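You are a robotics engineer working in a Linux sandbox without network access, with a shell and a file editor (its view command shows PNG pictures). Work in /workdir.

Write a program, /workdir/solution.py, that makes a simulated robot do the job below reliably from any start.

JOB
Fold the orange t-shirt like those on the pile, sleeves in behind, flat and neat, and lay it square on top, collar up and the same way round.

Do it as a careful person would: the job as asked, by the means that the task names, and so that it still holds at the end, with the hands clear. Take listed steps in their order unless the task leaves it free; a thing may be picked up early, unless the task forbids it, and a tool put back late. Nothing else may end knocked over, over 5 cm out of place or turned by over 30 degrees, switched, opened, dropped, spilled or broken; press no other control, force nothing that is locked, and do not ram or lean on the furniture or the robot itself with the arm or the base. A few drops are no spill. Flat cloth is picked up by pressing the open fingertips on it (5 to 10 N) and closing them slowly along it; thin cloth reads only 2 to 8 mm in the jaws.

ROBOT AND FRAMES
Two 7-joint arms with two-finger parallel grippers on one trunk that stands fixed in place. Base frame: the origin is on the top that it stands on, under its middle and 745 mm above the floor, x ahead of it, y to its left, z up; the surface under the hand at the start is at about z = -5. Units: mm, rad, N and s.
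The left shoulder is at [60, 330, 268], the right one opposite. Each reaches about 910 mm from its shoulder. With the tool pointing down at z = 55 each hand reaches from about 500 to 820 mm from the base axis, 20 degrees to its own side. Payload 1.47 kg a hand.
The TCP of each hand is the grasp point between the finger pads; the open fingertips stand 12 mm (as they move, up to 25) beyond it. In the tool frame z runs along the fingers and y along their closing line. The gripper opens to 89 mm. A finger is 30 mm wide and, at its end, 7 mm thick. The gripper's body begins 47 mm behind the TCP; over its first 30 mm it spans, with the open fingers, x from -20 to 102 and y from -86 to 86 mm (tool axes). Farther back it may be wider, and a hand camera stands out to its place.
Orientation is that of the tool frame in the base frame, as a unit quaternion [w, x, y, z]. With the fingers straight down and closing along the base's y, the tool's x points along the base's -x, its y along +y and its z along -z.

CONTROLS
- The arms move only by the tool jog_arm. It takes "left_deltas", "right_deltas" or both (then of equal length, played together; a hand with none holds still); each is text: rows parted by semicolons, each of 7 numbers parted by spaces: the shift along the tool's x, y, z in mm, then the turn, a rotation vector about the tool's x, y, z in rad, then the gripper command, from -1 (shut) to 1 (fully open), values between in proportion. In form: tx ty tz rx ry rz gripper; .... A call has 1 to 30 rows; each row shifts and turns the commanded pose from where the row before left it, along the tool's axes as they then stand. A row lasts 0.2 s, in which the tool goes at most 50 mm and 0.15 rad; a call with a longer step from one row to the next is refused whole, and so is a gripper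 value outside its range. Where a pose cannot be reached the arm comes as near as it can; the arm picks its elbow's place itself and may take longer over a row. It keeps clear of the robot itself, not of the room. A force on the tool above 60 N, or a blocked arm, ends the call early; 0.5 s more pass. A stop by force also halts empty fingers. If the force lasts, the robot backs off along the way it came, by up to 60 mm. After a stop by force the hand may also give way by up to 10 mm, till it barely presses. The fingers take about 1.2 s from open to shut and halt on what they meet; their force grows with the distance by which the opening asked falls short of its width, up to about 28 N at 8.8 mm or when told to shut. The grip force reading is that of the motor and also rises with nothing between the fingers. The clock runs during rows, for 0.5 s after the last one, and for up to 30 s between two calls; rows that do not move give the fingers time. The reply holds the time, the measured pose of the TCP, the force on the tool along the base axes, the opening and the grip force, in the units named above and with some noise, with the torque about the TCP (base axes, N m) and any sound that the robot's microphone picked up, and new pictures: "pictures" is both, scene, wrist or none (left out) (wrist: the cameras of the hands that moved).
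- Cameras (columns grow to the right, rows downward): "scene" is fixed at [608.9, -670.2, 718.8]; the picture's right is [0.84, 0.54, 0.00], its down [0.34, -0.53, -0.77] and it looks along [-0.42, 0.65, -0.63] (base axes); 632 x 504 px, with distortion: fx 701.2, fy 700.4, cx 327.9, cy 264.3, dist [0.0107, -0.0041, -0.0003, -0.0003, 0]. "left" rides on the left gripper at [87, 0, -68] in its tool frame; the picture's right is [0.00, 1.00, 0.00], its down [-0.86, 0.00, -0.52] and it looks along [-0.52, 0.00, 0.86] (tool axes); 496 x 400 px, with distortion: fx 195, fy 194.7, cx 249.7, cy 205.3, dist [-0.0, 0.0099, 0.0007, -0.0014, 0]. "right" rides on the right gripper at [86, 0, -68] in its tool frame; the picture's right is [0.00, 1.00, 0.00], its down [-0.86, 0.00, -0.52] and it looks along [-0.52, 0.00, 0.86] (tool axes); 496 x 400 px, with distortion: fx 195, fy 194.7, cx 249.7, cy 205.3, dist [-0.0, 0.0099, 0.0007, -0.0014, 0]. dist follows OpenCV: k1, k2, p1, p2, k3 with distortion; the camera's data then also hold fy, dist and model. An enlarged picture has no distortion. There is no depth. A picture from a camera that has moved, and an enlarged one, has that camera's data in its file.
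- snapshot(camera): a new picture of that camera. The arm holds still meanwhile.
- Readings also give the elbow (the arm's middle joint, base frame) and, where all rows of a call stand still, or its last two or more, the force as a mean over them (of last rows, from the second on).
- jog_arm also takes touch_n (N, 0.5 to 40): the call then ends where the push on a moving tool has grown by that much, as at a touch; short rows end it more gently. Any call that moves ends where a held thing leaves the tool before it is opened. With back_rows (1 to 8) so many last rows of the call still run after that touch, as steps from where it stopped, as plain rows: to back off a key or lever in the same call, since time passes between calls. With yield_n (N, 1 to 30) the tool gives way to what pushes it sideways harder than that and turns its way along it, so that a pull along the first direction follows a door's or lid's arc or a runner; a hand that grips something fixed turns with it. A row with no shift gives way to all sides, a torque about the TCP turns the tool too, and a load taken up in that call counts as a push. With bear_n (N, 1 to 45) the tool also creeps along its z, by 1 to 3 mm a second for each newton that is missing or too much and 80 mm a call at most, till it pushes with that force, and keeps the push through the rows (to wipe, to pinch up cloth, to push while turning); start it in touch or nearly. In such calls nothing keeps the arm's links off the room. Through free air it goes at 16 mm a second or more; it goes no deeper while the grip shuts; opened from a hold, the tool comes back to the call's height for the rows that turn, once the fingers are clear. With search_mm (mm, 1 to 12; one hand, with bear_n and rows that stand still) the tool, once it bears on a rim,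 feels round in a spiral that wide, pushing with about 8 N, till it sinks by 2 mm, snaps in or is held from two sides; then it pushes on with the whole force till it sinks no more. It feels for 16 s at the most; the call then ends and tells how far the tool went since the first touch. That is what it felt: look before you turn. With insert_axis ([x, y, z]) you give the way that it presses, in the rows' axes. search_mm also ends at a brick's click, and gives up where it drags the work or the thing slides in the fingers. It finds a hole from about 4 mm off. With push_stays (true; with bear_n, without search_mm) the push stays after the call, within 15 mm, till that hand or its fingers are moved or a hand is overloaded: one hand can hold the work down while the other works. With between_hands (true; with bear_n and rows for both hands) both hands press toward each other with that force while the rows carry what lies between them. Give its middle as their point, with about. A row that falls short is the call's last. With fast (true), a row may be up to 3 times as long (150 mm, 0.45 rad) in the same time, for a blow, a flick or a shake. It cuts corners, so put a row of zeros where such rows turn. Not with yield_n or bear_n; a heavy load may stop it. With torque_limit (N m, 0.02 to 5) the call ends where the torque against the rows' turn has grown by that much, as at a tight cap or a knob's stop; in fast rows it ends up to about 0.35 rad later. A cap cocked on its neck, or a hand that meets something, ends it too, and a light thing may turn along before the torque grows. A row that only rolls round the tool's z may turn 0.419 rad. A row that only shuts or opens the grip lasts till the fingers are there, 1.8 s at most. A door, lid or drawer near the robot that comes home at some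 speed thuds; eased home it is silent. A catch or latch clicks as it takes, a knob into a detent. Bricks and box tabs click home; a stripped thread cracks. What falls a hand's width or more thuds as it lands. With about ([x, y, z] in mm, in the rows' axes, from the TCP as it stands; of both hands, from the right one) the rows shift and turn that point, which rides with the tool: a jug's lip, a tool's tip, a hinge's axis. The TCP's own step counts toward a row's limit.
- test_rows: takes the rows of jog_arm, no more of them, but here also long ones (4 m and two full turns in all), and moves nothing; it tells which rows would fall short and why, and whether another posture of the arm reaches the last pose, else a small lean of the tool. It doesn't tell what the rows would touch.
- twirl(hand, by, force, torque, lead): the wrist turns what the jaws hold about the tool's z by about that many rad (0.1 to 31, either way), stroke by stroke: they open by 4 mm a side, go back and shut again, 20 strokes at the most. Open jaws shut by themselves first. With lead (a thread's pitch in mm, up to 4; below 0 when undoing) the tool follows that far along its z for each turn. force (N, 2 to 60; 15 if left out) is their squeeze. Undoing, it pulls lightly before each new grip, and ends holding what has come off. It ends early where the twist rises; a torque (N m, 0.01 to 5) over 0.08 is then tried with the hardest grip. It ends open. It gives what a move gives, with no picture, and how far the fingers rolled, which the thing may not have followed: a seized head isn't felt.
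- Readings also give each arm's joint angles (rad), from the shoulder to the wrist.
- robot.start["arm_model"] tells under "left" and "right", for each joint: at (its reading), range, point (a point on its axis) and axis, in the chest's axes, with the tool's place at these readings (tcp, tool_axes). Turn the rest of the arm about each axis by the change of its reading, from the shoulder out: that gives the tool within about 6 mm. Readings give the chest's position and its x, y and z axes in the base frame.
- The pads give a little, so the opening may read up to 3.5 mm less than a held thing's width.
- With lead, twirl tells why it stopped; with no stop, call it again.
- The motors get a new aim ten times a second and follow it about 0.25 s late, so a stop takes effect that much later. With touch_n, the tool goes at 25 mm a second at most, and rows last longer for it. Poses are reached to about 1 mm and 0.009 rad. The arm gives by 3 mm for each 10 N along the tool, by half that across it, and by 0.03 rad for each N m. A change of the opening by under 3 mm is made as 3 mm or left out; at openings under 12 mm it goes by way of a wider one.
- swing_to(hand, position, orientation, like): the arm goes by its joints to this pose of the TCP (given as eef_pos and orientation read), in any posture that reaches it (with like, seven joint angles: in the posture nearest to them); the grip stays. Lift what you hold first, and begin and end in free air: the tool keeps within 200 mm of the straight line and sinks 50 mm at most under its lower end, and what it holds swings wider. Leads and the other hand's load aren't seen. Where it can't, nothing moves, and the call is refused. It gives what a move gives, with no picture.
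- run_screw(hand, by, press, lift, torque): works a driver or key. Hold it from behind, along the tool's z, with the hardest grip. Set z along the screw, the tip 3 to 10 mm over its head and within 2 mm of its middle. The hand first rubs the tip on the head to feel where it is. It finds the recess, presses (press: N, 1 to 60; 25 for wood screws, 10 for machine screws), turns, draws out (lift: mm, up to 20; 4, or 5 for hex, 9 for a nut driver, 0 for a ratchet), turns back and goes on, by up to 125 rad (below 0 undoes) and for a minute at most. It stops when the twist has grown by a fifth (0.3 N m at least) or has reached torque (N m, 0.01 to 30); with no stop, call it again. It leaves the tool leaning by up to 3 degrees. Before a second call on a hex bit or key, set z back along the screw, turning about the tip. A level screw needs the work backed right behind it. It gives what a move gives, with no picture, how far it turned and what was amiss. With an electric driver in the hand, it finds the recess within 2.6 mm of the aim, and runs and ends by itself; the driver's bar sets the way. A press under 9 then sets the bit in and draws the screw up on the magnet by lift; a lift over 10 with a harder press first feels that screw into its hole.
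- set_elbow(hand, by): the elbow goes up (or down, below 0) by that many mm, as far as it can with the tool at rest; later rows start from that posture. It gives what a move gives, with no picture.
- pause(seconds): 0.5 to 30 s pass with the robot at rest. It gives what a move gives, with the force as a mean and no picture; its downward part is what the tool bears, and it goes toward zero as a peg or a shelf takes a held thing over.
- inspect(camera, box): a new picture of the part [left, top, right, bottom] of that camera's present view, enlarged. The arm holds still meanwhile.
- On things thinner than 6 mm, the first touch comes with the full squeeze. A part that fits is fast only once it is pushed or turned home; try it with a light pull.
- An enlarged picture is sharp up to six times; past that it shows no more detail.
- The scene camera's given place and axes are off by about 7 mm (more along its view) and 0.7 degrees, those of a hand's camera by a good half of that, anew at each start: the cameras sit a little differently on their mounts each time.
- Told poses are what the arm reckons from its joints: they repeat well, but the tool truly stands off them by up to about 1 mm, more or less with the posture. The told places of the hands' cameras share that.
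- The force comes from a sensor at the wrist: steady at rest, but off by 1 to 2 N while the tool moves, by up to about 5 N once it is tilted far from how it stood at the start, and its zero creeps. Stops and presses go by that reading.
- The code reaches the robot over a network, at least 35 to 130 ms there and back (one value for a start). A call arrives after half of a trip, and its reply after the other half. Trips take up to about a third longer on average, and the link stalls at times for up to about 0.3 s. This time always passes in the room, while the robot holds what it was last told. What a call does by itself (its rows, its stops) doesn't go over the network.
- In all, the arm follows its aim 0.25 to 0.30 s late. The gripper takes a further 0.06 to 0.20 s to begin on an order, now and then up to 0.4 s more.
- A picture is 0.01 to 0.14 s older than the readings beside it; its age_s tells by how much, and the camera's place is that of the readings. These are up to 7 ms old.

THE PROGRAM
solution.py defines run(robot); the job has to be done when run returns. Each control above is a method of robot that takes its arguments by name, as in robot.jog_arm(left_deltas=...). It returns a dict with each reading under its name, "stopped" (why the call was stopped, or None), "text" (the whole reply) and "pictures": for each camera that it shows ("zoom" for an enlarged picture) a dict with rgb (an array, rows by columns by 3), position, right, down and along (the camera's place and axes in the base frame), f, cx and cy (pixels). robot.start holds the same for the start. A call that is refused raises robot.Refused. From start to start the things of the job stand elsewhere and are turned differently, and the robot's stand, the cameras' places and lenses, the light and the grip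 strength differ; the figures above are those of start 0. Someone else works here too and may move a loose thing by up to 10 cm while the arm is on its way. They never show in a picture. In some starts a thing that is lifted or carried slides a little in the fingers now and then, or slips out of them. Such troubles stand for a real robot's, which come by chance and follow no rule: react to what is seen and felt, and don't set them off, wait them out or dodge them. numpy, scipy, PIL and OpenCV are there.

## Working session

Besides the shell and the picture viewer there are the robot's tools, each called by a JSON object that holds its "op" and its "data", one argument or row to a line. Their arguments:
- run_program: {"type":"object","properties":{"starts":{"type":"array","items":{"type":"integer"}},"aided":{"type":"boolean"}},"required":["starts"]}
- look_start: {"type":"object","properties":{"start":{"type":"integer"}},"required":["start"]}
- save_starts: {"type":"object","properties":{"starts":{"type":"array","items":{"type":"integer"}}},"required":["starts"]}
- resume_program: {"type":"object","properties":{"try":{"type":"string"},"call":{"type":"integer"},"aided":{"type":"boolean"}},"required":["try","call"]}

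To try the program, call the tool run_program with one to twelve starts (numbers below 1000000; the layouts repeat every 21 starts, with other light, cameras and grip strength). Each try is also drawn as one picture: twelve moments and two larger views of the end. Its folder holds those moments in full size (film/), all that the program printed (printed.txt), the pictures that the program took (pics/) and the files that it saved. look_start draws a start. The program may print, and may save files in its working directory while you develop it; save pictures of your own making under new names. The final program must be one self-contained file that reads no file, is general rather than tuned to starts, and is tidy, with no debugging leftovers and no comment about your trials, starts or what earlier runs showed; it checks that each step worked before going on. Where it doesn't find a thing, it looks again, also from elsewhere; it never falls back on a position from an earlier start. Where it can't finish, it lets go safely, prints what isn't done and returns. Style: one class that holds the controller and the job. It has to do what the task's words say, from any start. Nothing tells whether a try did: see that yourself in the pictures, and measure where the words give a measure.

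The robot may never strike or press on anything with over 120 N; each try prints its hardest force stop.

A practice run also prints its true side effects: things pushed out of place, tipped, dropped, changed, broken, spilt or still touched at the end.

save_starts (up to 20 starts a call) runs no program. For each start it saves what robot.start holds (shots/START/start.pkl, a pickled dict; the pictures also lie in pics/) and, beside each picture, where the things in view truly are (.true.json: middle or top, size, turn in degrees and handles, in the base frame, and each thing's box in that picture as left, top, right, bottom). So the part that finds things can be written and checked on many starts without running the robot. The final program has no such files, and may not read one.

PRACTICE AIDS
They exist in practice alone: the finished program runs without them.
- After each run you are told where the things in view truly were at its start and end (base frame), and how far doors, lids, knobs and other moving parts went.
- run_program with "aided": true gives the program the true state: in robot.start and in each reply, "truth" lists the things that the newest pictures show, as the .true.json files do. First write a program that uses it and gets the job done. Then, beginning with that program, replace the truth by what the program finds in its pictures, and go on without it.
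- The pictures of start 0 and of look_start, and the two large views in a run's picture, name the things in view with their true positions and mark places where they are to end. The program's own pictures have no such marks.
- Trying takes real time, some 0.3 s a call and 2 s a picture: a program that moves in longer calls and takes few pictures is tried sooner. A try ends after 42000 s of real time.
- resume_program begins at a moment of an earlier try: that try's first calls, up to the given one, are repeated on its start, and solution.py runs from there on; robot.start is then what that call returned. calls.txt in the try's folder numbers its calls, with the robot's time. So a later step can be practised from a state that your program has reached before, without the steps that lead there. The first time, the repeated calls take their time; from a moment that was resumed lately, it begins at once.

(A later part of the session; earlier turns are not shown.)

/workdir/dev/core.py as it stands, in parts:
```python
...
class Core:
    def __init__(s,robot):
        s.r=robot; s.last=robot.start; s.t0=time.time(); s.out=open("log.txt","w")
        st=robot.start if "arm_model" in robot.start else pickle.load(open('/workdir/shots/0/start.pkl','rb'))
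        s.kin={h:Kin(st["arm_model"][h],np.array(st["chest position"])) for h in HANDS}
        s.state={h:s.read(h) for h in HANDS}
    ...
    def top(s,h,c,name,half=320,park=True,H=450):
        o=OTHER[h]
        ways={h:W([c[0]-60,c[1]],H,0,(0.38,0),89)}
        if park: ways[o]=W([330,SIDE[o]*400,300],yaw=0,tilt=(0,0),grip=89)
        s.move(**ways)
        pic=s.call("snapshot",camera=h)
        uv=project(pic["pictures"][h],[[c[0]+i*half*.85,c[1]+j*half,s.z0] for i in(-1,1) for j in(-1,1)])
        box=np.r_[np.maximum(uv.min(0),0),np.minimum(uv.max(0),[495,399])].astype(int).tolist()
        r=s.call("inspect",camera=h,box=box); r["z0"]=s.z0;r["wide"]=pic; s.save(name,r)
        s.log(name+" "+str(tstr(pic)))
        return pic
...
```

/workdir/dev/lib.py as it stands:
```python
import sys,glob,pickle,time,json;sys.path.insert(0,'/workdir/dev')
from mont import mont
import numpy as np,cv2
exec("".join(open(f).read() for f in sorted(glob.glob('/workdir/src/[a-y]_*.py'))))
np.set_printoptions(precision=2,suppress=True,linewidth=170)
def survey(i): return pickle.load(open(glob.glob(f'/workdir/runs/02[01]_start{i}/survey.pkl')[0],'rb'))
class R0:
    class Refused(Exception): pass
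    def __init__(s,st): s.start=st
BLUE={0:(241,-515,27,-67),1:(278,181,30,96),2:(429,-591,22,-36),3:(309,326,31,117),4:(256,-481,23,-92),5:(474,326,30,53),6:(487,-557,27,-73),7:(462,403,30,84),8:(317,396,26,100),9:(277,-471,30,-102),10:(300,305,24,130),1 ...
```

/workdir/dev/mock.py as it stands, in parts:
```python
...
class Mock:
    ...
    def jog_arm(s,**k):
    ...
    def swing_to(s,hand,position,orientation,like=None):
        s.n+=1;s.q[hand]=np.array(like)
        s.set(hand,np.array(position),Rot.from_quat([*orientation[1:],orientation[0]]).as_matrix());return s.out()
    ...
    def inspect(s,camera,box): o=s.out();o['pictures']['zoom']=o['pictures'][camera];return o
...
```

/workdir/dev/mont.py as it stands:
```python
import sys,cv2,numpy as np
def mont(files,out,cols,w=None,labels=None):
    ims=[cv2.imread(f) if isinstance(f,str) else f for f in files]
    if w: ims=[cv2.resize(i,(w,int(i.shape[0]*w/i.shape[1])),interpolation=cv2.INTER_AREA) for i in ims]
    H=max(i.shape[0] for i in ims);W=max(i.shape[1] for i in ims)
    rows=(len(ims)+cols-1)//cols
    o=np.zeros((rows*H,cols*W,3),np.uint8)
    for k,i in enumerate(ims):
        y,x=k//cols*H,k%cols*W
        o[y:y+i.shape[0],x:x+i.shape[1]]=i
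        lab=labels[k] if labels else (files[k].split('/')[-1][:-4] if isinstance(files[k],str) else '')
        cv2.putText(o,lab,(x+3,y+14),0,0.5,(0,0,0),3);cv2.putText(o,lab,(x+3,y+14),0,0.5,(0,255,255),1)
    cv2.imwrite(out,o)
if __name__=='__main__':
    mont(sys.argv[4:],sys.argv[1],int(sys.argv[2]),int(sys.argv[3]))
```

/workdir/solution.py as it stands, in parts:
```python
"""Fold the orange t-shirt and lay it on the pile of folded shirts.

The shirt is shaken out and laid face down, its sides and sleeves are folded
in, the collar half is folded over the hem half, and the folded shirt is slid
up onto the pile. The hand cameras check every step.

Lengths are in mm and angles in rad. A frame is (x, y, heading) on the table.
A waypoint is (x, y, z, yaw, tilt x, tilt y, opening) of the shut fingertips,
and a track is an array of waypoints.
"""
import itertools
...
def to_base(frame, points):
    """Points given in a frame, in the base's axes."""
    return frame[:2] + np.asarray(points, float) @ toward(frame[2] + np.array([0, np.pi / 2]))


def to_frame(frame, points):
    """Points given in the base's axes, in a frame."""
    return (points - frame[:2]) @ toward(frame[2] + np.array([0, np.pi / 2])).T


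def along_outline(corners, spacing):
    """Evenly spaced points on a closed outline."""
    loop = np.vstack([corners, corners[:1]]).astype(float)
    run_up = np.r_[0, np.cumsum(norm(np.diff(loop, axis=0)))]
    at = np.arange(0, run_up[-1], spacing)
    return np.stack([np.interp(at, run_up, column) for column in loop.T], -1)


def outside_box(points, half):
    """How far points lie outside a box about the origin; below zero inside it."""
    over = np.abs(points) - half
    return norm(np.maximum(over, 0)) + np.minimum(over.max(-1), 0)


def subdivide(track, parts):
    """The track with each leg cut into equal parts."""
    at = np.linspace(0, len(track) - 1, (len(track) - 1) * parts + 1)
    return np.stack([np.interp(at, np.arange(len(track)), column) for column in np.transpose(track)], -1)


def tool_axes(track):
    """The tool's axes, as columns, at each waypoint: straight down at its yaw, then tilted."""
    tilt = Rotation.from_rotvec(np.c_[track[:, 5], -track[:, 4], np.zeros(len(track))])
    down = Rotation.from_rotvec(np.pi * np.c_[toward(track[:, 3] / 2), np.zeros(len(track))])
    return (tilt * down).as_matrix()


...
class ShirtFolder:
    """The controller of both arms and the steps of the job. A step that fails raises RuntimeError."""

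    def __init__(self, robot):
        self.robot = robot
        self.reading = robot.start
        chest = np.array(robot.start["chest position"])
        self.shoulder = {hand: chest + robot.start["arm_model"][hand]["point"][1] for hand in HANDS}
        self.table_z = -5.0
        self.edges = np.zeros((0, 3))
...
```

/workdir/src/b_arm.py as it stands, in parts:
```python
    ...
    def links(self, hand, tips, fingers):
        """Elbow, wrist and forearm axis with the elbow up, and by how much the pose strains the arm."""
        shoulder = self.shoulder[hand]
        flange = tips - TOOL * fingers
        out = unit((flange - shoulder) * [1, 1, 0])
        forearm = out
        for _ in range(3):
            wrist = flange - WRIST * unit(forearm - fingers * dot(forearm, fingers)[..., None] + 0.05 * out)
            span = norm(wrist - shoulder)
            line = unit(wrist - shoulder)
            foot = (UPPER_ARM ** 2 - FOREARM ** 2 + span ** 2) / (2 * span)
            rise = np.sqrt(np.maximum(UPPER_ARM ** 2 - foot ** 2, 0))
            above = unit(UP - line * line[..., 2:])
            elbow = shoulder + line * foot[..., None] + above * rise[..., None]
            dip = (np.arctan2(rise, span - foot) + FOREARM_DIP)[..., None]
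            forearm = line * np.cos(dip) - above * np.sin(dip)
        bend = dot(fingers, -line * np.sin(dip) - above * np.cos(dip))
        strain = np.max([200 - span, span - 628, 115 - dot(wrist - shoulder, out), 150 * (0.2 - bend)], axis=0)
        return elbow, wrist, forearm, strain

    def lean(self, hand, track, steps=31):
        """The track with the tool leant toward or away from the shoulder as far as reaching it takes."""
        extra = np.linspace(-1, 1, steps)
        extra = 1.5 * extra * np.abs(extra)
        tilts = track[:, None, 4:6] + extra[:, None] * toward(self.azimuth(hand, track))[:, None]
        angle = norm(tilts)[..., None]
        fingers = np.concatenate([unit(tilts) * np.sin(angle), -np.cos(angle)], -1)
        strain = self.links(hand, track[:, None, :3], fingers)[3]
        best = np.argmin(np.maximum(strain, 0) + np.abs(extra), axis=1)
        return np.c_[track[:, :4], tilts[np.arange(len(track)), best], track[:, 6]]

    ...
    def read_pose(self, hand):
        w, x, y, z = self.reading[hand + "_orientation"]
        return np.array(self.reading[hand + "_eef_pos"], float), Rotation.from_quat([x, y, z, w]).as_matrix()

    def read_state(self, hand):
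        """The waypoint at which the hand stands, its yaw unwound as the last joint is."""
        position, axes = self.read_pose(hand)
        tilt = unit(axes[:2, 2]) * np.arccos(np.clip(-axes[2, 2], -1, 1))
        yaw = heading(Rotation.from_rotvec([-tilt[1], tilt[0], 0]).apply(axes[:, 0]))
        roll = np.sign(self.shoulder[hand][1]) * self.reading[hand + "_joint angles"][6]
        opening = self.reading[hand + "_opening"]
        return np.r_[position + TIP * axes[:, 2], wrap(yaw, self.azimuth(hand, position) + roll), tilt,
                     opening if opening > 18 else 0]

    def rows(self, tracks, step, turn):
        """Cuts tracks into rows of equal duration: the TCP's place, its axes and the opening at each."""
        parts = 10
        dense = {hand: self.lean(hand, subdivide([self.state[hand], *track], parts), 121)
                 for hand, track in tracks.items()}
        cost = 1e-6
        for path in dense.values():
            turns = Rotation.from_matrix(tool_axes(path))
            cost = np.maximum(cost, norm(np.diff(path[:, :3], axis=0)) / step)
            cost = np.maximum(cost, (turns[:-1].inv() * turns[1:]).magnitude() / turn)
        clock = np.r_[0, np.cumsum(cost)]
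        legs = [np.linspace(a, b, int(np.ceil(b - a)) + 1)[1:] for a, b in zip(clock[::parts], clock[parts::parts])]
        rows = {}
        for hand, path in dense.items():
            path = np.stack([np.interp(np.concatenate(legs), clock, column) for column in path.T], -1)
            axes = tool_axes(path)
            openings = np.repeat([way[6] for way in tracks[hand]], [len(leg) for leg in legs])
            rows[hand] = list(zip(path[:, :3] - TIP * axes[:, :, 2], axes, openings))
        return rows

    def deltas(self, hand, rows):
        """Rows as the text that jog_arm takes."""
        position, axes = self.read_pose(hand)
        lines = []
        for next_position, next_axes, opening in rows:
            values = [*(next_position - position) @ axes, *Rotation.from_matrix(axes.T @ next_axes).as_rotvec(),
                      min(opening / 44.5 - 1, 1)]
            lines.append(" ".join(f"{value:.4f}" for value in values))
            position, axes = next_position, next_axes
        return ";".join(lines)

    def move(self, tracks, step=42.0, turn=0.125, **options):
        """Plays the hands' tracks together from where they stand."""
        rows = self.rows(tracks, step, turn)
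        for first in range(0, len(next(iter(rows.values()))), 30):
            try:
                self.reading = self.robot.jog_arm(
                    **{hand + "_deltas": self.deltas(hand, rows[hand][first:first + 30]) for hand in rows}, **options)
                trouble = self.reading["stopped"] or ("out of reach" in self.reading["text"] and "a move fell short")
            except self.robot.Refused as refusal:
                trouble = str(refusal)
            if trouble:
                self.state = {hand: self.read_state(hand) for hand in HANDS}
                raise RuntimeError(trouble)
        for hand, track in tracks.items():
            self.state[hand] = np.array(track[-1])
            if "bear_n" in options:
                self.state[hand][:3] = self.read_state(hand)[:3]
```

View /workdir/dev/m.png

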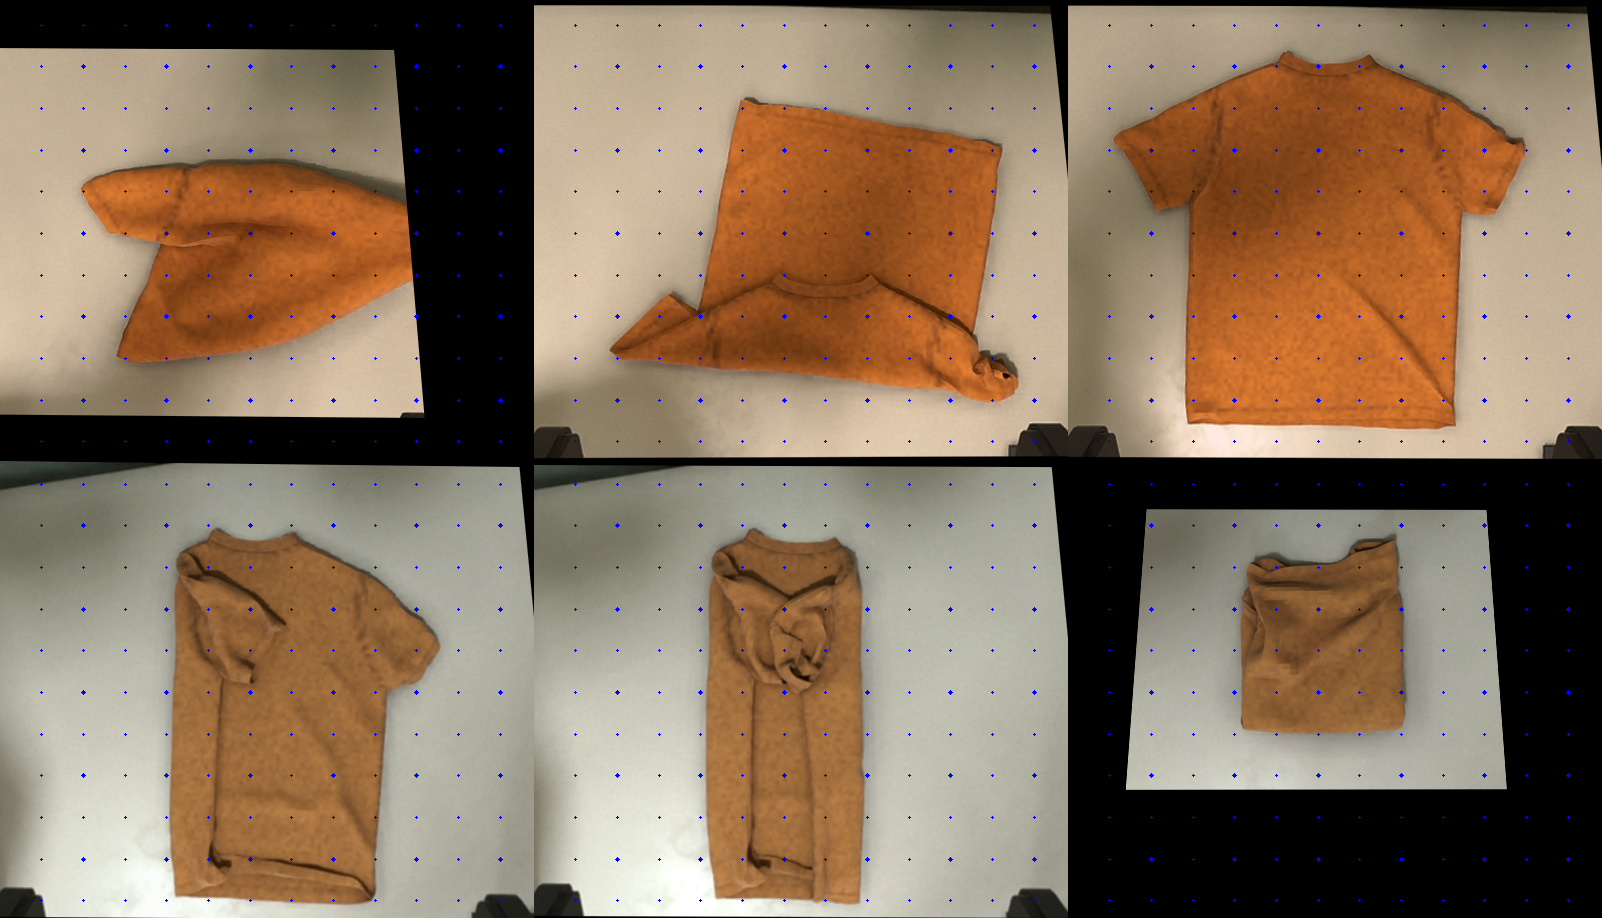

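```bash
cd /workdir && cat > src/a_head.py <<'E'
"""Fold the orange t-shirt and lay it on the pile of folded shirts.

The shirt is shaken out and laid face down, its sides and sleeves are folded
in, the collar half is folded over the hem half, and the folded shirt is slid
up onto the pile. The hand cameras check every step.

Lengths are in mm and angles in rad. A frame is (x, y, heading) on the table.
A waypoint is (x, y, height over the table, yaw, tilt x, tilt y, opening) of
the shut fingertips, and a track is an array of waypoints.
"""
import itertools

import cv2
import numpy as np
from scipy.optimize import least_squares
from scipy.spatial import cKDTree
from scipy.spatial.transform import Rotation

HANDS = ("left", "right")
OTHER = {"left": "right", "right": "left"}
UP = np.array([0.0, 0.0, 1.0])
QUARTER = np.pi / 2

# The arm: link lengths, and balls (centre from the fingertips in tool axes, radius) around the hand.
TIP, TOOL, WRIST, FOREARM, UPPER_ARM, FOREARM_DIP = 25.0, 272.0, 76.0, 351.0, 298.0, 0.22
CAMERA = np.array([87.0, 0.0, -93.0])
CAMERA_AXES = np.array([[0, 1, 0], [-0.857, 0, -0.515], [-0.515, 0, 0.857]])
HAND_BALLS = np.array([
    [0, 0, -20, 25], [0, 42, -80, 38], [0, -42, -80, 38], [0, 22, -128, 41], [0, -22, -128, 41],
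    [85, 0, -97, 26], [55, 0, -130, 22], [0, 0, -185, 44], [0, 0, -235, 47], [0, 0, -285, 50]], float)
RADII = np.r_[HAND_BALLS[:, 3], 62, 60, 52, 60, 80, 70, 70]

# Half of the flat shirt's outline, from the middle of its hem: toward the collar, and to the side.
HALF_SHIRT = np.array([[0, 159], [260, 162], [256, 202], [341, 247], [399, 130], [424, 60], [438, 52],
                       [424, 22]], float)
SHIRT = np.vstack([HALF_SHIRT, HALF_SHIRT[::-1] * [1, -1]])
HEM, SLEEVE, LENGTH = HALF_SHIRT[0], HALF_SHIRT[3], HALF_SHIRT[6, 0]


# -------------------------------------------------------------------- geometry

def norm(v):
    return np.linalg.norm(v, axis=-1)


def unit(v):
    return v / np.maximum(norm(v), 1e-9)[..., None]


def dot(a, b):
    return np.sum(a * b, axis=-1)


def heading(v):
    return np.arctan2(v[..., 1], v[..., 0])


def toward(angle):
    return np.stack([np.cos(angle), np.sin(angle)], -1)


def wrap(angle, about=0.0, period=2 * np.pi):
    return (angle - about + period / 2) % period - period / 2 + about


def turned(vectors, angle):
    vectors = np.asarray(vectors, float)
    return vectors[..., :1] * toward(angle) + vectors[..., 1:2] * toward(angle + QUARTER)


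def to_base(frame, points):
    """Points given in a frame, in the base's axes."""
    return frame[..., :2] + turned(points, frame[..., 2])


def to_frame(frame, points):
    """Points given in the base's axes, in a frame."""
    return turned(points - frame[..., :2], -frame[..., 2])


def at_height(places, z):
    return np.concatenate([places, np.full(places.shape[:-1] + (1,), z)], -1)


def mesh(*axes):
    return np.stack(np.meshgrid(*axes, indexing="ij"), -1)


def box(half):
    """The corners of a box about the origin."""
    return np.array([[1, 1], [-1, 1], [-1, -1], [1, -1]]) * np.asarray(half, float)


def outside_box(points, half):
    """How far points lie outside a box about the origin; below zero inside it."""
    over = np.abs(points) - half
    return norm(np.maximum(over, 0)) + np.minimum(over.max(-1), 0)


def along_outline(corners, spacing):
    """Evenly spaced points on a closed outline."""
    loop = np.vstack([corners, corners[:1]]).astype(float)
    run_up = np.r_[0, np.cumsum(norm(np.diff(loop, axis=0)))]
    at = np.arange(0, run_up[-1], spacing)
    return np.stack([np.interp(at, run_up, column) for column in loop.T], -1)


def area(outline):
    return cv2.contourArea(outline.astype(np.float32))


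def centroid(outline):
    moments = cv2.moments(outline.astype(np.float32))
    return np.array([moments["m10"], moments["m01"]]) / moments["m00"]


# -------------------------------------------------------------------- tracks

def way(place, height, yaw, tilt=(0, 0), opening=0.0):
    return np.array([place[0], place[1], height, yaw, tilt[0], tilt[1], opening], float)


def raised(waypoint, height):
    """The waypoint, lifted to at least a height."""
    return np.r_[waypoint[:2], max(waypoint[2], height), waypoint[3:]]


def placed(frame, track):
    """A track given in a frame, in the base's axes."""
    track = np.asarray(track)
    return np.c_[to_base(frame, track[:, :2]), track[:, 2], track[:, 3] + frame[2],
                 turned(track[:, 4:6], frame[2]), track[:, 6]]


def subdivide(track, parts):
    """The track with each leg cut into equal parts."""
    at = np.linspace(0, len(track) - 1, (len(track) - 1) * parts + 1)
    return np.stack([np.interp(at, np.arange(len(track)), column) for column in np.transpose(track)], -1)


def tool_axes(track):
    """The tool's axes, as columns, at each waypoint: straight down at its yaw, then tilted."""
    tilt = Rotation.from_rotvec(np.c_[track[:, 5], -track[:, 4], np.zeros(len(track))])
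    down = Rotation.from_rotvec(np.pi * np.c_[toward(track[:, 3] / 2), np.zeros(len(track))])
    return (tilt * down).as_matrix()


# -------------------------------------------------------------------- pictures

def camera_of(picture, mount=np.zeros(6)):
    """A picture's camera, as its place and its axes in rows, corrected for how it sits on its mount."""
    axes = np.array([picture["right"], picture["down"], picture["along"]])
    return picture["position"] + mount[3:] @ axes, Rotation.from_rotvec(mount[:3] / 500).as_matrix() @ axes


def pixels_of(picture, rays):
    """The pixels at which rays, given in the camera's axes, show."""
    x, y = (rays[..., axis] / np.maximum(rays[..., 2], 1) for axis in (0, 1))
    k1, k2, p1, p2, k3 = picture.get("dist", np.zeros(5))
    r = np.minimum(x * x + y * y, 4)
    gain = 1 + r * (k1 + r * (k2 + r * k3))
    column = picture["f"] * (x * gain + 2 * p1 * x * y + p2 * (r + 2 * x * x)) + picture["cx"]
    row = picture.get("fy", picture["f"]) * (y * gain + p1 * (r + 2 * y * y) + 2 * p2 * x * y) + picture["cy"]
    return np.clip(np.stack([column, row], -1), -1e4, 1e4)


def rays_of(picture, pixels):
    """The rays, in the camera's axes, through pixels of a hand camera's whole picture."""
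    lens = np.array([[picture["f"], 0, picture["cx"]], [0, picture["fy"], picture["cy"]], [0, 0, 1]])
    flat = cv2.undistortPoints(np.array(pixels, float)[:, None], lens, np.array(picture["dist"], float))
    return at_height(flat[:, 0], 1.0)


def land(camera, rays, z):
    """Where a camera's rays meet a level plane."""
    position, axes = camera
    rays = rays @ axes
    return position[:2] + rays[:, :2] * (z - position[2]) / np.minimum(rays[:, 2:], -0.05)


def in_view(pixels):
    """How far pixels lie inside that part of a hand camera's picture which the open hand leaves free."""
    across, row = np.abs(pixels[..., 0] - 248), pixels[..., 1]
    return np.min([248 - across, row, 325 - row, np.maximum(238 - row, 72 - across)], axis=0)


def tints(picture, camera, points):
    """How warm and how green, on a log scale, a picture shows points of the base frame; nan where it doesn't."""
    light = np.log(cv2.GaussianBlur(picture["rgb"].astype(np.float32), (0, 0), 0.8) + 6)
    tint = light @ np.array([[1, -0.5], [0, 1], [-1, -0.5]], np.float32)
    pixels = pixels_of(picture, (points - camera[0]) @ camera[1].T).astype(np.float32)
    seen = cv2.remap(tint, pixels, None, cv2.INTER_LINEAR, borderValue=(np.nan, np.nan))
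    if "dist" in picture:
        seen[in_view(pixels) < 0] = np.nan
    return seen


def edges_of(picture):
    """The rays through a picture's edges, and those one pixel farther along them, the bright side on the left."""
    down, right = np.gradient(cv2.GaussianBlur(picture["rgb"][..., 2].astype(np.float32), (0, 0), 1.2))
    strong = cv2.Canny((50 * right).astype(np.int16), (50 * down).astype(np.int16), 100, 150, L2gradient=True) > 0
    pixels = np.argwhere(strong)[:, ::-1]
    along = unit(np.c_[-down[strong], right[strong]])
    free = in_view(pixels) > 3
    return rays_of(picture, pixels[free]), rays_of(picture, (pixels + along)[free])


def outline_of(places, mask):
    """The outline of the largest patch in a map, anticlockwise in steps of 2 mm; None if there is no large one."""
    mask = cv2.morphologyEx(mask.astype(np.uint8), cv2.MORPH_OPEN, np.ones((3, 3), np.uint8))
    mask = cv2.morphologyEx(mask, cv2.MORPH_CLOSE, np.ones((5, 5), np.uint8))
    patches = [places[patch[:, 0, 1], patch[:, 0, 0]]
               for patch in cv2.findContours(mask, cv2.RETR_EXTERNAL, cv2.CHAIN_APPROX_NONE)[0]]
    largest = max(patches, key=area, default=None)
    if largest is None or area(largest) < 10000:
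        return None
    return along_outline(np.mean([np.roll(largest, shift, 0) for shift in range(-2, 3)], 0), 2)


def rectangle_around(points, normals, inner):
    """The heading and the four sides' offsets of the rectangle around the inner places that most edges lie on."""
    found = []
    for angle in np.arange(0, QUARTER, 0.01):
        votes, offsets = 0, []
        for normal in angle + QUARTER * np.arange(4):
            least = (inner @ toward(normal)).max()
            facing = points[np.abs(wrap(normals - normal)) < 0.12]
            counts = np.histogram(facing @ toward(normal), 200, (least, least + 1200))[0]
            counts = np.convolve(counts, [1, 2, 2, 2, 1], "same") + 100 * (np.arange(200) == 5)
            votes += counts.max()
            offsets.append(least + 6 * counts.argmax() + 3)
        found.append((votes, angle, *offsets))
    return np.array(max(found)[1:])


def fit_box(outline, about):
    """The frame and half size of the box that an outline's sides lie on, its heading near a given one."""
    tangents = np.roll(outline, -8, 0) - np.roll(outline, 8, 0)
    angle = np.angle(np.sum(np.exp(4j * heading(tangents)))) / 4
    for spread in (0.25, 0.15):
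        off = wrap(heading(tangents) - angle, 0, QUARTER)
        angle += off[np.abs(off) < spread].mean()
    angle = wrap(angle, about, QUARTER)
    low, high = np.percentile(turned(outline, -angle), [5, 95], axis=0)
    return np.r_[turned((low + high) / 2, angle), angle], (high - low) / 2


E
cat > src/c_arm.py <<'E'
class ShirtFolder:
    """The controller of both arms and the steps of the job. A step that fails raises RuntimeError."""

    def __init__(self, robot):
        self.robot = robot
        self.reading = robot.start
        chest = np.array(robot.start["chest position"])
        self.shoulder = {hand: chest + robot.start["arm_model"][hand]["point"][1] for hand in HANDS}
        self.lens = {hand: robot.start["pictures"][hand] for hand in HANDS}
        self.mount = {hand: np.zeros(6) for hand in HANDS}
        self.white = {hand: np.zeros(2) for hand in HANDS}
        self.table_z = -5.0
        self.edges = self.walls = np.zeros((0, 3))
        self.pile = self.pile_half = None
        self.pile_height = 40.0
        self.state = {hand: self.read_state(hand) for hand in HANDS}

    # ---------------------------------------------------------------- the arms' geometry

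    def azimuth(self, hand, place):
        return heading(place[..., :2] - self.shoulder[hand][:2])

    def tips(self, track):
        return track[..., :3] + self.table_z * UP

    def links(self, hand, tips, fingers):
        """Elbow, wrist and forearm axis with the elbow up, and by how much the pose strains the arm."""
        shoulder = self.shoulder[hand]
        flange = tips - TOOL * fingers
        out = unit((flange - shoulder) * [1, 1, 0])
        forearm = out
        for _ in range(3):
            wrist = flange - WRIST * unit(forearm - fingers * dot(forearm, fingers)[..., None] + 0.05 * out)
            span = norm(wrist - shoulder)
            line = unit(wrist - shoulder)
            foot = (UPPER_ARM ** 2 - FOREARM ** 2 + span ** 2) / (2 * span)
            rise = np.sqrt(np.maximum(UPPER_ARM ** 2 - foot ** 2, 0))
            above = unit(UP - line * line[..., 2:])
            elbow = shoulder + line * foot[..., None] + above * rise[..., None]
            dip = (np.arctan2(rise, span - foot) + FOREARM_DIP)[..., None]
            forearm = line * np.cos(dip) - above * np.sin(dip)
        bend = dot(fingers, -line * np.sin(dip) - above * np.cos(dip))
        strain = np.max([200 - span, span - 628, 115 - dot(wrist - shoulder, out), 150 * (0.2 - bend)], axis=0)
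        return elbow, wrist, forearm, strain

    def lean(self, hand, track, steps=31):
        """The track with the tool leant toward or away from the shoulder as far as reaching it takes."""
        extra = np.linspace(-1, 1, steps)
        extra = 1.5 * extra * np.abs(extra)
        tilts = track[:, None, 4:6] + extra[:, None] * toward(self.azimuth(hand, track))[:, None]
        angle = norm(tilts)[..., None]
        fingers = np.concatenate([unit(tilts) * np.sin(angle), -np.cos(angle)], -1)
        strain = self.links(hand, self.tips(track)[:, None], fingers)[3]
        best = np.argmin(np.maximum(strain, 0) + np.abs(extra), axis=1)
        return np.c_[track[:, :4], tilts[np.arange(len(track)), best], track[:, 6]]

    def body(self, hand, track, parts=4):
        """Along a track: the centres of the balls around the arm, and its room to its limits and to fixed things."""
        wanted = subdivide(track, parts)
        track = self.lean(hand, wanted)
        tips, axes = self.tips(track), tool_axes(track)
        elbow, wrist, forearm, strain = self.links(hand, tips, axes[:, :, 2])
        shoulder = self.shoulder[hand]
        arm = [wrist, wrist - 80 * forearm, wrist - 160 * forearm, wrist - 250 * forearm, elbow,
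               (2 * elbow + shoulder) / 3, (elbow + 2 * shoulder) / 3]
        centres = np.concatenate([tips[:, None] + HAND_BALLS[:, :3] @ axes.transpose(0, 2, 1), np.stack(arm, 1)], 1)
        offset = tips - TOOL * axes[:, :, 2] - wrist
        roll = wrap(np.arctan2(dot(offset, axes[:, :, 1]), dot(offset, axes[:, :, 0])),
                    track[:, 3] - self.azimuth(hand, track))
        room = [200 * (2.85 - np.abs(roll)), 99 - 20 * np.maximum(strain, 0),
                45 + 4 * track[:, 2] - 200 * norm(track[:, 4:6] - wanted[:, 4:6]),
                3 * (centres[..., 2] - RADII - self.table_z)[:, 1:].min(1)]
        room += [(wall[2] - centres[..., :2] @ wall[:2] - RADII).min(1) for wall in self.walls]
        for stand, top, radius, count in ((shoulder, shoulder[2], 70, len(HAND_BALLS)),
                                          (self.shoulder[OTHER[hand]], shoulder[2], 85, None),
                                          (np.zeros(3), 30, 55, None), (np.zeros(3), 700, 25, None)):
            over = np.maximum(centres[:, :count, 2] - top, 0)
            room.append((np.hypot(norm(centres[:, :count, :2] - stand[:2]), over) - radius - RADII[:count]).min(1))
        if self.pile is not None:
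            beside = outside_box(to_frame(self.pile, centres[..., :2]), self.pile_half)
            over = centres[..., 2] - self.table_z - self.pile_height
            room.append(3 * (np.hypot(np.maximum(beside, 0), np.maximum(over, 0)) - RADII)[:, 1:].min(1))
        return centres, np.min(room, axis=0)

    @staticmethod
    def room_between(first, second):
        """The room that two arms, as body gives them, have to each other and to all else at each moment."""
        gaps = norm(first[0][:, :, None] - second[0][:, None]) - RADII[:, None] - RADII
        return np.minimum(gaps.min((1, 2)), np.minimum(first[1], second[1]))

    def resting_places(self, hand):
        roll = np.clip(self.state[hand][3] - self.azimuth(hand, self.state[hand]), -1.6, 1.6)
        return [way(self.shoulder[hand][:2] + 270 * toward(angle), 420, angle + roll, opening=89)
                for angle in np.linspace(-2, 2, 11)]

    def aside(self, hand, busy):
        """Where a hand can wait, high up, while the other arm, as body gives it, works; and the room there."""
        state = self.state[hand]
        places = [way(state, 420, state[3], opening=89)] + self.resting_places(hand)
        rooms = [self.room_between((busy[0], np.inf), self.body(hand, [place])).min() for place in places]
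        best = np.argmax(np.minimum(rooms, 70) - 0.03 * norm(np.array(places)[:, :2] - state[:2]))
        return places[best], rooms[best]

    def assign(self, roles):
        """Gives one or two tracks to the hands, each either way round. Returns the least room and the tracks."""
        options = []
        for role in roles:
            options.append([])
            for hand in HANDS:
                roll = role[:, 3] - self.azimuth(hand, role)
                first = np.ceil(-(roll.min() + roll.max()) / 2 / np.pi - 1)
                for flips in (first, first + 1):
                    track = role + way((0, 0), 0, flips * np.pi)
                    options[-1].append((hand, track, self.body(hand, track), np.abs(roll + flips * np.pi).max()))
        found = []
        for choice in itertools.product(*options):
            hands, tracks, bodies, rolls = zip(*choice)
            if len(set(hands)) == len(hands):
                room = (self.room_between(*bodies) if len(hands) == 2 else bodies[0][1]).min()
                found.append((min(room, 35) + 0.05 * room - sum(rolls), room, dict(zip(hands, tracks))))
        return max(found, key=lambda option: option[0])[1:]

    # ---------------------------------------------------------------- moving

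    def read_pose(self, hand):
        w, x, y, z = self.reading[hand + "_orientation"]
        return np.array(self.reading[hand + "_eef_pos"], float), Rotation.from_quat([x, y, z, w]).as_matrix()

    def read_state(self, hand):
        """The waypoint at which the hand stands, its yaw unwound as the last joint is."""
        position, axes = self.read_pose(hand)
        tilt = unit(axes[:2, 2]) * np.arccos(np.clip(-axes[2, 2], -1, 1))
        yaw = heading(Rotation.from_rotvec([-tilt[1], tilt[0], 0]).apply(axes[:, 0]))
        roll = np.sign(self.shoulder[hand][1]) * self.reading[hand + "_joint angles"][6]
        tip, opening = position + TIP * axes[:, 2], self.reading[hand + "_opening"]
        return way(tip, tip[2] - self.table_z, wrap(yaw, self.azimuth(hand, position) + roll), tilt,
                   opening if opening > 18 else 0)

    def rows(self, tracks, step, turn):
        """Cuts tracks into rows of equal duration: the TCP's place, its axes and the opening at each."""
        parts = 10
        dense = {hand: self.lean(hand, subdivide([self.state[hand], *track], parts), 121)
                 for hand, track in tracks.items()}
        cost = 1e-6
        for path in dense.values():
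            turns = Rotation.from_matrix(tool_axes(path))
            cost = np.maximum(cost, norm(np.diff(path[:, :3], axis=0)) / step)
            cost = np.maximum(cost, (turns[:-1].inv() * turns[1:]).magnitude() / turn)
        clock = np.r_[0, np.cumsum(cost)]
        legs = [np.linspace(a, b, int(np.ceil(b - a)) + 1)[1:] for a, b in zip(clock[::parts], clock[parts::parts])]
        rows = {}
        for hand, path in dense.items():
            path = np.stack([np.interp(np.concatenate(legs), clock, column) for column in path.T], -1)
            axes = tool_axes(path)
            openings = np.repeat([waypoint[6] for waypoint in tracks[hand]], [len(leg) for leg in legs])
            rows[hand] = list(zip(self.tips(path) - TIP * axes[:, :, 2], axes, openings))
        return rows

    def deltas(self, hand, rows):
        """Rows as the text that jog_arm takes."""
        position, axes = self.read_pose(hand)
        lines = []
        for next_position, next_axes, opening in rows:
            values = [*(next_position - position) @ axes, *Rotation.from_matrix(axes.T @ next_axes).as_rotvec(),
                      min(opening / 44.5 - 1, 1)]
            lines.append(" ".join(f"{value:.4f}" for value in values))
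            position, axes = next_position, next_axes
        return ";".join(lines)

    def move(self, tracks, step=42.0, turn=0.125, **options):
        """Plays the hands' tracks together from where they stand."""
        rows = self.rows(tracks, step, turn)
        for first in range(0, len(next(iter(rows.values()))), 30):
            try:
                self.reading = self.robot.jog_arm(
                    **{hand + "_deltas": self.deltas(hand, rows[hand][first:first + 30]) for hand in rows}, **options)
                trouble = self.reading["stopped"] or ("out of reach" in self.reading["text"] and "a move fell short")
            except self.robot.Refused as refusal:
                trouble = str(refusal)
            if trouble:
                self.state = {hand: self.read_state(hand) for hand in HANDS}
                raise RuntimeError(trouble)
        for hand, track in tracks.items():
            self.state[hand] = np.array(track[-1])
            if "bear_n" in options:
                self.state[hand][:3] = self.read_state(hand)[:3]

    def travel(self, goals):
        """Brings both empty hands to waypoints through free air, by the way that leaves the most room."""
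        options = []
        for hand in HANDS:
            start, goal = raised(self.state[hand], 100), raised(goals[hand], 100)
            vias = [(start + goal) / 2, start, goal, raised(start, goal[2]), raised(goal, start[2])]
            for angle in self.azimuth(hand, np.array(vias[:3])):
                vias.append(way(self.shoulder[hand][:2] + 270 * toward(angle), 250, vias[0][3]))
            tracks = np.array([[self.state[hand], start, via, goal, goals[hand]] for via in vias])
            tracks[:, 2, 6] = goal[6]
            options.append([(rank, track, self.body(hand, track, 6)) for rank, track in enumerate(tracks)])
        found = []
        for choice in itertools.product(*options):
            ranks, tracks, bodies = zip(*choice)
            room = self.room_between(*bodies)
            found.append((np.sum(np.maximum(30 - room, 0) ** 2) + 20 * sum(ranks), room, tracks))
        _, room, tracks = min(found, key=lambda option: option[0])
        if room.min() < min(room[0], 0) - 10:
            raise RuntimeError("there is no free way for the arms")
        tracks = np.array(tracks)
        moving = np.abs(np.diff(tracks, axis=1)).max((0, 2)) > 1e-3
        if moving.any():
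            self.move(dict(zip(HANDS, tracks[:, 1:][:, moving])))

    def straighten(self, hand):
        """Brings the elbow of an arm that stands in free air back over the line from shoulder to hand."""
        joints = self.reading[hand + "_joint angles"]
        if abs(joints[2]) > 0.3:
            side, azimuth = np.sign(self.shoulder[hand][1]), self.azimuth(hand, self.state[hand])
            like = [-side * azimuth, joints[1], 0, joints[3], 0, joints[5], side * (self.state[hand][3] - azimuth)]
            try:
                self.reading = self.robot.swing_to(hand=hand, position=list(self.reading[hand + "_eef_pos"]),
                                                   orientation=list(self.reading[hand + "_orientation"]),
                                                   like=[float(angle) for angle in like])
            except self.robot.Refused:
                self.reading = self.robot.set_elbow(hand=hand, by=150)

    def touch(self, place, start, end):
        """The height at which shut fingertips, going down between two heights, touch something."""
        _, tracks = max((self.assign([np.array([way(place, start, yaw), way(place, max(end, 0), yaw)])])
                         for yaw in (0, QUARTER)), key=lambda option: min(option[0], 30))
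        (hand, track), = tracks.items()
        self.approach(tracks, start)
        try:
            self.move({hand: [way(place, end, track[0, 3])]}, step=3, touch_n=3)
        except RuntimeError:
            height = self.state[hand][2]
            self.move({hand: track[:1]})
            return height
        raise RuntimeError("the fingers felt nothing where a surface should be")

    def approach(self, tracks, height):
        """Brings hands over the starts of their tracks; a hand without one gets out of the way."""
        goals = {hand: raised(track[0], height) for hand, track in tracks.items()}
        for hand in set(HANDS) - set(tracks):
            goals[hand], _ = self.aside(hand, self.body(OTHER[hand], tracks[OTHER[hand]]))
        self.travel(goals)

E
rm src/b_arm.py
cat > src/d_see.py <<'E'
    # ---------------------------------------------------------------- seeing

    def tint(self, shots, places, height):
        """How much warmer and greener than the table the shots, as (hand, picture), show places on average."""
        points = at_height(places, self.table_z + height)
        seen = np.array([tints(picture, camera_of(picture, self.mount[hand]), points) - self.white[hand]
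                         for hand, picture in shots])
        return np.nansum(seen, 0) / np.maximum(np.isfinite(seen).sum(0), 1)

    def warmth(self, shots, centre, half, height):
        """A map from above: its cells' places, and how warm in colour the things on the table are there."""
        places = centre + mesh(*[np.linspace(-half, half, 500)] * 2)
        return places, self.tint(shots, places, height)[..., 0] * (self.on_table(places) > 5)

    def on_table(self, places):
        return np.min(self.edges[:, 2] - places @ self.edges[:, :2].T, axis=-1, initial=1e3)

    def clearance(self, places):
        """How far places lie from the table's edges, the robot's stands and the pile."""
        stands = [outside_box(places - shoulder[:2], (88, 66)) for shoulder in self.shoulder.values()]
        return np.min([self.on_table(places), norm(places) - 58, *stands,
                       outside_box(to_frame(self.pile, places), self.pile_half + 8)], axis=0)

    def survey(self):
        """Turns both hands where they stand to see the whole table, the walls and the pile. Returns the shots."""
        starts = dict(self.state)
        shots = list(self.lens.items())
        for share in (0.8, 0.4, 0, -0.4):
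            self.move({hand: [way(start, 450, share * start[3], opening=89)] * 2 for hand, start in starts.items()},
                      pictures="wrist")
            shots += [(hand, self.reading["pictures"][hand]) for hand in HANDS]
        self.read_room(shots)
        return shots

    def read_room(self, shots):
        """Finds the cameras' colour casts, the pile's rough place, the table's edges and the walls."""
        ahead = at_height(mesh(np.arange(150, 450, 10.0), np.arange(-300, 300, 10.0)), self.table_z)
        for hand in HANDS:
            seen = [tints(picture, camera_of(picture), ahead) for taker, picture in shots if taker == hand]
            self.white[hand] = np.nanmedian(seen, axis=(0, 1, 2))
        places, warmth = self.warmth(shots, np.array([200, 0]), 900, self.pile_height)
        pile = outline_of(places, warmth < -0.33)
        if pile is None:
            raise RuntimeError("no pile of folded shirts is in sight")
        self.pile, self.pile_half = fit_box(pile, 0)
        self.find_table(shots, np.vstack([pile + 15 * unit(pile - self.pile[:2])]
                                         + [shoulder[:2] + box((30, 30)) for shoulder in self.shoulder.values()]))
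        walls = []
        for side, edge in enumerate(self.edges):
            span = np.linspace(-self.edges[side - 1, 2], self.edges[side - 3, 2], 40)
            beyond = turned(mesh(edge[2] + np.arange(40, 140, 10), span), heading(edge))
            tint = self.tint(shots, beyond, 0)
            if np.mean(tint[..., 1] - tint[..., 0] / 2 > 0.07) > max(0.15, 3 * np.mean(tint[..., 0] > 0.2)):
                walls.append(edge + [0, 0, 15])
        self.walls = np.reshape(walls, (-1, 3))

    def find_table(self, shots, inner):
        """Fits the table's edges, and with them how each camera sits on its mount, to the edges in the shots."""
        edges = [edges_of(picture) for _, picture in shots]

        def landed(mounts, which=0):
            return np.vstack([land(camera_of(picture, mounts[HANDS.index(hand)]), rays[which], self.table_z)
                              for (hand, picture), rays in zip(shots, edges)])

        def misses(guess):
            points = landed(guess[5:].reshape(2, 6))
            return (dot(points, toward(guess[0] + sides * QUARTER)) - guess[1 + sides]) / far

        told = np.zeros((2, 6))
        normals = heading(landed(told, 1) - landed(told)) - QUARTER
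        eyes = np.repeat([picture["position"] for _, picture in shots], [len(rays[0]) for rays in edges], axis=0)
        far = np.maximum(norm(at_height(landed(told), self.table_z) - eyes) / 500, 1) ** 1.5
        guess = np.r_[rectangle_around(landed(told), normals, inner), told.ravel()]
        sides = np.round((normals - guess[0]) / QUARTER).astype(int) % 4
        kept = (np.abs(misses(guess)) < 18) & (np.abs(wrap(normals - guess[0], 0, QUARTER)) < 0.12)
        fit = least_squares(lambda guess: np.r_[0.6 * np.arcsinh(misses(guess)[kept] / 2), guess[5:] / 3], guess,
                            max_nfev=12).x
        self.edges = np.c_[toward(fit[0] + QUARTER * np.arange(4)), fit[1:5]]
        self.mount = dict(zip(HANDS, fit[5:].reshape(2, 6)))

    def viewpoint(self, places):
        """The hand and the waypoint from which its camera sees some places best from above."""
        centre = (places.min(0) + places.max(0)) / 2
        shifts = np.arange(-240, 241, 60)
        grid = mesh(shifts, shifts, (330, 400, 470), np.arange(-4, 5) * np.pi / 6, (0, 0.15, 0.3)).reshape(-1, 5)
        ways = np.c_[grid[:, :4], grid[:, 4:] * toward(grid[:, 3]), np.full(len(grid), 89)]
        axes = tool_axes(ways)
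        ways[:, :2] += centre - (axes @ CAMERA)[:, :2]
        rays = (at_height(places, 0.0) - (ways[:, :3] + axes @ CAMERA)[:, None]) @ axes @ CAMERA_AXES.T
        sight = np.minimum(in_view(pixels_of(self.lens["left"], rays)).min(1), 10) - 0.06 * norm(grid[:, :2])
        ways, sight = ways[np.argsort(-sight)[:600]], -np.sort(-sight)[:600]
        found = []
        for hand in HANDS:
            reached = norm(self.lean(hand, ways) - ways) < 0.02
            merit = (sight + np.minimum(self.body(hand, ways, 1)[1], 45) - 200 * ~reached
                     - 1.5 * np.abs(ways[:, 3] - self.state[hand][3]) + 0.01 * ways[:, 2]
                     - 0.01 * norm(ways[:, :2] - self.shoulder[hand][:2]))
            found.append((merit.max(), hand, ways[merit.argmax()]))
        return max(found)[1:]

    def look(self, places, height=4.0, margin=50.0):
        """Takes an enlarged picture of some places from above and returns it as a map of warmth."""
        centre = (places.min(0) + places.max(0)) / 2
        places = places[np.argmax(places @ toward(np.arange(16) * np.pi / 8).T, axis=0)]
        hand, waypoint = self.viewpoint(places)
        self.approach({hand: [waypoint]}, 0)
        for arm in HANDS:
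            self.straighten(arm)
        position, axes = self.read_pose(hand)
        around = at_height(places + margin * unit(places - centre), self.table_z)
        pixels = pixels_of(self.lens[hand], ((around - position) @ axes - CAMERA - TIP * UP) @ CAMERA_AXES.T)
        part = np.clip([pixels.min(0), pixels.max(0)], 0, (495, 325)).astype(int).ravel().tolist()
        picture = self.robot.inspect(camera=hand, box=part)["pictures"]["zoom"]
        return self.warmth([(hand, picture)], centre, np.abs(around[:, :2] - centre).max() + 30, height)

E
cat > /tmp/v.py <<'E'
import sys;sys.path.insert(0,'dev')
from lib import *
ims=[];out={}
for i in range(20):
    S=survey(i);s=ShirtFolder(R0(S[0]));s.table_z=BLUE[i][2]-32.5;t0=time.time()
    shots=[(h,r['pictures'][h]) for r in S for h in HANDS]
    s.read_room(shots)
    P,w=s.warmth(shots,np.array([200,0]),900,10);o=outline_of(P,w>0.4)
    print(i,s.edges[:2,2]+s.edges[2:,2],np.degrees(heading(s.walls)).round(),s.pile[:2]-BLUE[i][:2],s.pile_half*2,centroid(o),round(area(o)),s.mount['left'].round(),s.mount['right'].round(),round(time.time()-t0,1))
    out[i]={k:v for k,v in s.__dict__.items() if k not in('robot',)};out[i]['heap']=o
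pickle.dump(out,open('runs/rooms.pkl','wb'))
E
python3 /tmp/v.py
```

```text
0 [ 753.75 1351.32] [  9. -81.] [0.74 0.61] [205.96 171.32] [ 252.25 -180.02] 32506 [-2.  2.  2. -2.  1.  7.] [ 1.  7. -5.  2.  1.  2.] 1.4
1 [1362.17  760.98] [ 87. 177.] [ 7.34 -2.55] [205.4  172.37] [ 224.08 -231.82] 36663 [ 1. -0.  6.  0.  1. -3.] [ 3. -2. -3.  3.  3.  7.] 1.4
2 [ 759.72 1361.32] [ 42. -48.] [-3.47 -1.7 ] [171.55 205.28] [ 204.7  -134.64] 33356 [ 5.  3.  5. -1. -0.  7.] [ 1. -1.  0. -1.  1. -2.] 1.4
3 [1354.94  755.98] [ 85. 175.] [ 4.41 -4.61] [204.2 173.8] [207.49 -67.72] 33738 [ 0. -3.  3. -1.  3.  5.] [ 2. -2.  3. -1.  3. -6.] 1.6
4 [1356.61  756.51] [-94.  -4.] [4.02 7.25] [203.66 173.24] [ 260.3  -109.05] 33970 [ 4. -2. -1.  2.  1.  5.] [ 2. -1. -2.  2.  4.  6.] 1.4
5 [1369.06  761.45] [ 39. 129.] [ 2.25 -2.07] [208.58 173.5 ] [173.66  45.29] 34420 [ 4. -1.  5.  3. -2. -3.] [ 1. -6.  7.  0.  4.  6.] 2.0
6 [ 755.92 1352.84] [ 41. -49.] [-2.35  2.79] [207.1 173.6] [ 198.11 -147.45] 34018 [ 2. -0.  1. -2.  1.  1.] [-1. -2. -4. -1. -2.  6.] 1.3
7 [1350.09  753.7 ] [ 80. 170.] [ 3.45 -7.98] [202.64 169.14] [317.63 -18.45] 32181 [ 2. -1.  1.  1.  1.  4.] [-2.  1.  2.  6.  2.  8.] 1.4
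8 [1357.73  758.53] [ 80. 170.] [8.53 0.88] [205.75 174.85] [349.28  -1.86] 33493 [ 3. -1.  5.  1.  0. -1.] [-3. -1.  3.  1.  3.  6.] 1.2
9 [1355.05  755.68] [-93.  -3.] [8.75 0.94] [202.35 171.94] [233.9   -9.91] 33511 [ 4.  3. -3. -2.  1.  6.] [ 5.  1. -4. -2.  3.  2.] 1.5
10 [ 756.64 1354.05] [ 102. -168.] [  4.65 -11.73] [167.29 202.04] [ 306.34 -183.43] 33536 [ 0. -0.  1.  2.  2.  1.] [ 1. -1.  3. -2.  6. -6.] 1.5
11 [1355.37  756.12] [ 80. 170.] [3.96 0.92] [205.69 172.63] [268.75 177.63] 34463 [-6.  3. -3.  1. -3.  8.] [ 1.  4.  4. -2.  1. -1.] 1.5
12 [1359.28  760.28] [ 88. 178.] [ 6.47 -0.89] [207.11 176.92] [ 254.78 -234.93] 35934 [-4. -1.  3. -1.  1.  6.] [ 0.  1. -5.  2.  0. -7.] 1.4
13 [1356.48  757.63] [ 86. 176.] [ 5.15 -4.07] [202.07 173.15] [224.84 -47.53] 34638 [-3.  1.  1. -2.  1. -6.] [-2. -0. -1. -1.  1. 12.] 1.5
14 [1362.94  759.59] [ 59. 149.] [ 3.82 -3.46] [205.24 171.8 ] [161.63  71.4 ] 35898 [-1. -3.  1. -2.  1. -0.] [-1. -3.  3. -1.  4.  3.] 1.5Traceback (most recent call last):
  File "/tmp/v.py", line 9, in <module>
    print(i,s.edges[:2,2]+s.edges[2:,2],np.degrees(heading(s.walls)).round(),s.pile[:2]-BLUE[i][:2],s.pile_half*2,centroid(o),round(area(o)),s.mount['left'].round(),s.mount['right'].round(),round(time.time()-t0,1))
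                                                                                                                  ~~~~~~~~^^^
  File "<string>", line 113, in centroid
AttributeError: 'NoneType' object has no attribute 'astype'
```

```bash
cd /workdir && cat > /tmp/v4.py <<'E'
import sys;sys.path.insert(0,'dev')
from lib import *
ims=[]
for i,k,h in((15,0,'right'),(0,2,'right'),(8,1,'left')):
    S=survey(i);s=ShirtFolder(R0(S[0]));s.table_z=BLUE[i][2]-32.5;t0=time.time()
    shots=[(h_,r['pictures'][h_]) for r in S for h_ in HANDS]
    s.read_room(shots);print(s.edges,s.white)
    if i==15:
        P,w=s.warmth(shots,np.array([200,0]),900,10);ims.append(cv2.applyColorMap((w*120+100).clip(0,255).astype(np.uint8)[::-1,::-1].copy(),cv2.COLORMAP_JET))
    F=np.r_[BLUE[i][:2],np.radians(BLUE[i][3]+90)];a=np.linspace(150,-150,500)
    p=S[k]['pictures'][h];c=camera_of(p,s.mount[h])
    px=pixels_of(p,(at_height(to_base(F,mesh(a,a)),s.table_z+32)-c[0])@c[1].T).astype(np.float32)
    im=cv2.remap(p['rgb'],px,None,cv2.INTER_CUBIC)[...,::-1].copy()
    cv2.rectangle(im,(250-157,250-191),(250+157,250+191),(0,0,255));ims.append(im)
mont(ims,'dev/m.png',4,400)
E
python3 /tmp/v4.py
```

```text
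[[     0.72      0.69    519.18]
 [    -0.69      0.72 -20829.06]
 [    -0.72     -0.69    237.15]
 [     0.69     -0.72    904.44]] {'left': array([ 0.11, -0.02], dtype=float32), 'right': array([0.19, 0.01], dtype=float32)}
[[  0.99   0.16 685.33]
 [ -0.16   0.99 382.1 ]
 [ -0.99  -0.16  68.43]
 [  0.16  -0.99 969.21]] {'left': array([0.17, 0.  ], dtype=float32), 'right': array([ 0.08, -0.06], dtype=float32)}
[[  0.18   0.98 829.64]
 [ -0.98   0.18 226.4 ]
 [ -0.18  -0.98 528.1 ]
 [  0.98  -0.18 532.13]] {'left': array([0.16, 0.1 ], dtype=float32), 'right': array([0.32, 0.07], dtype=float32)}
```

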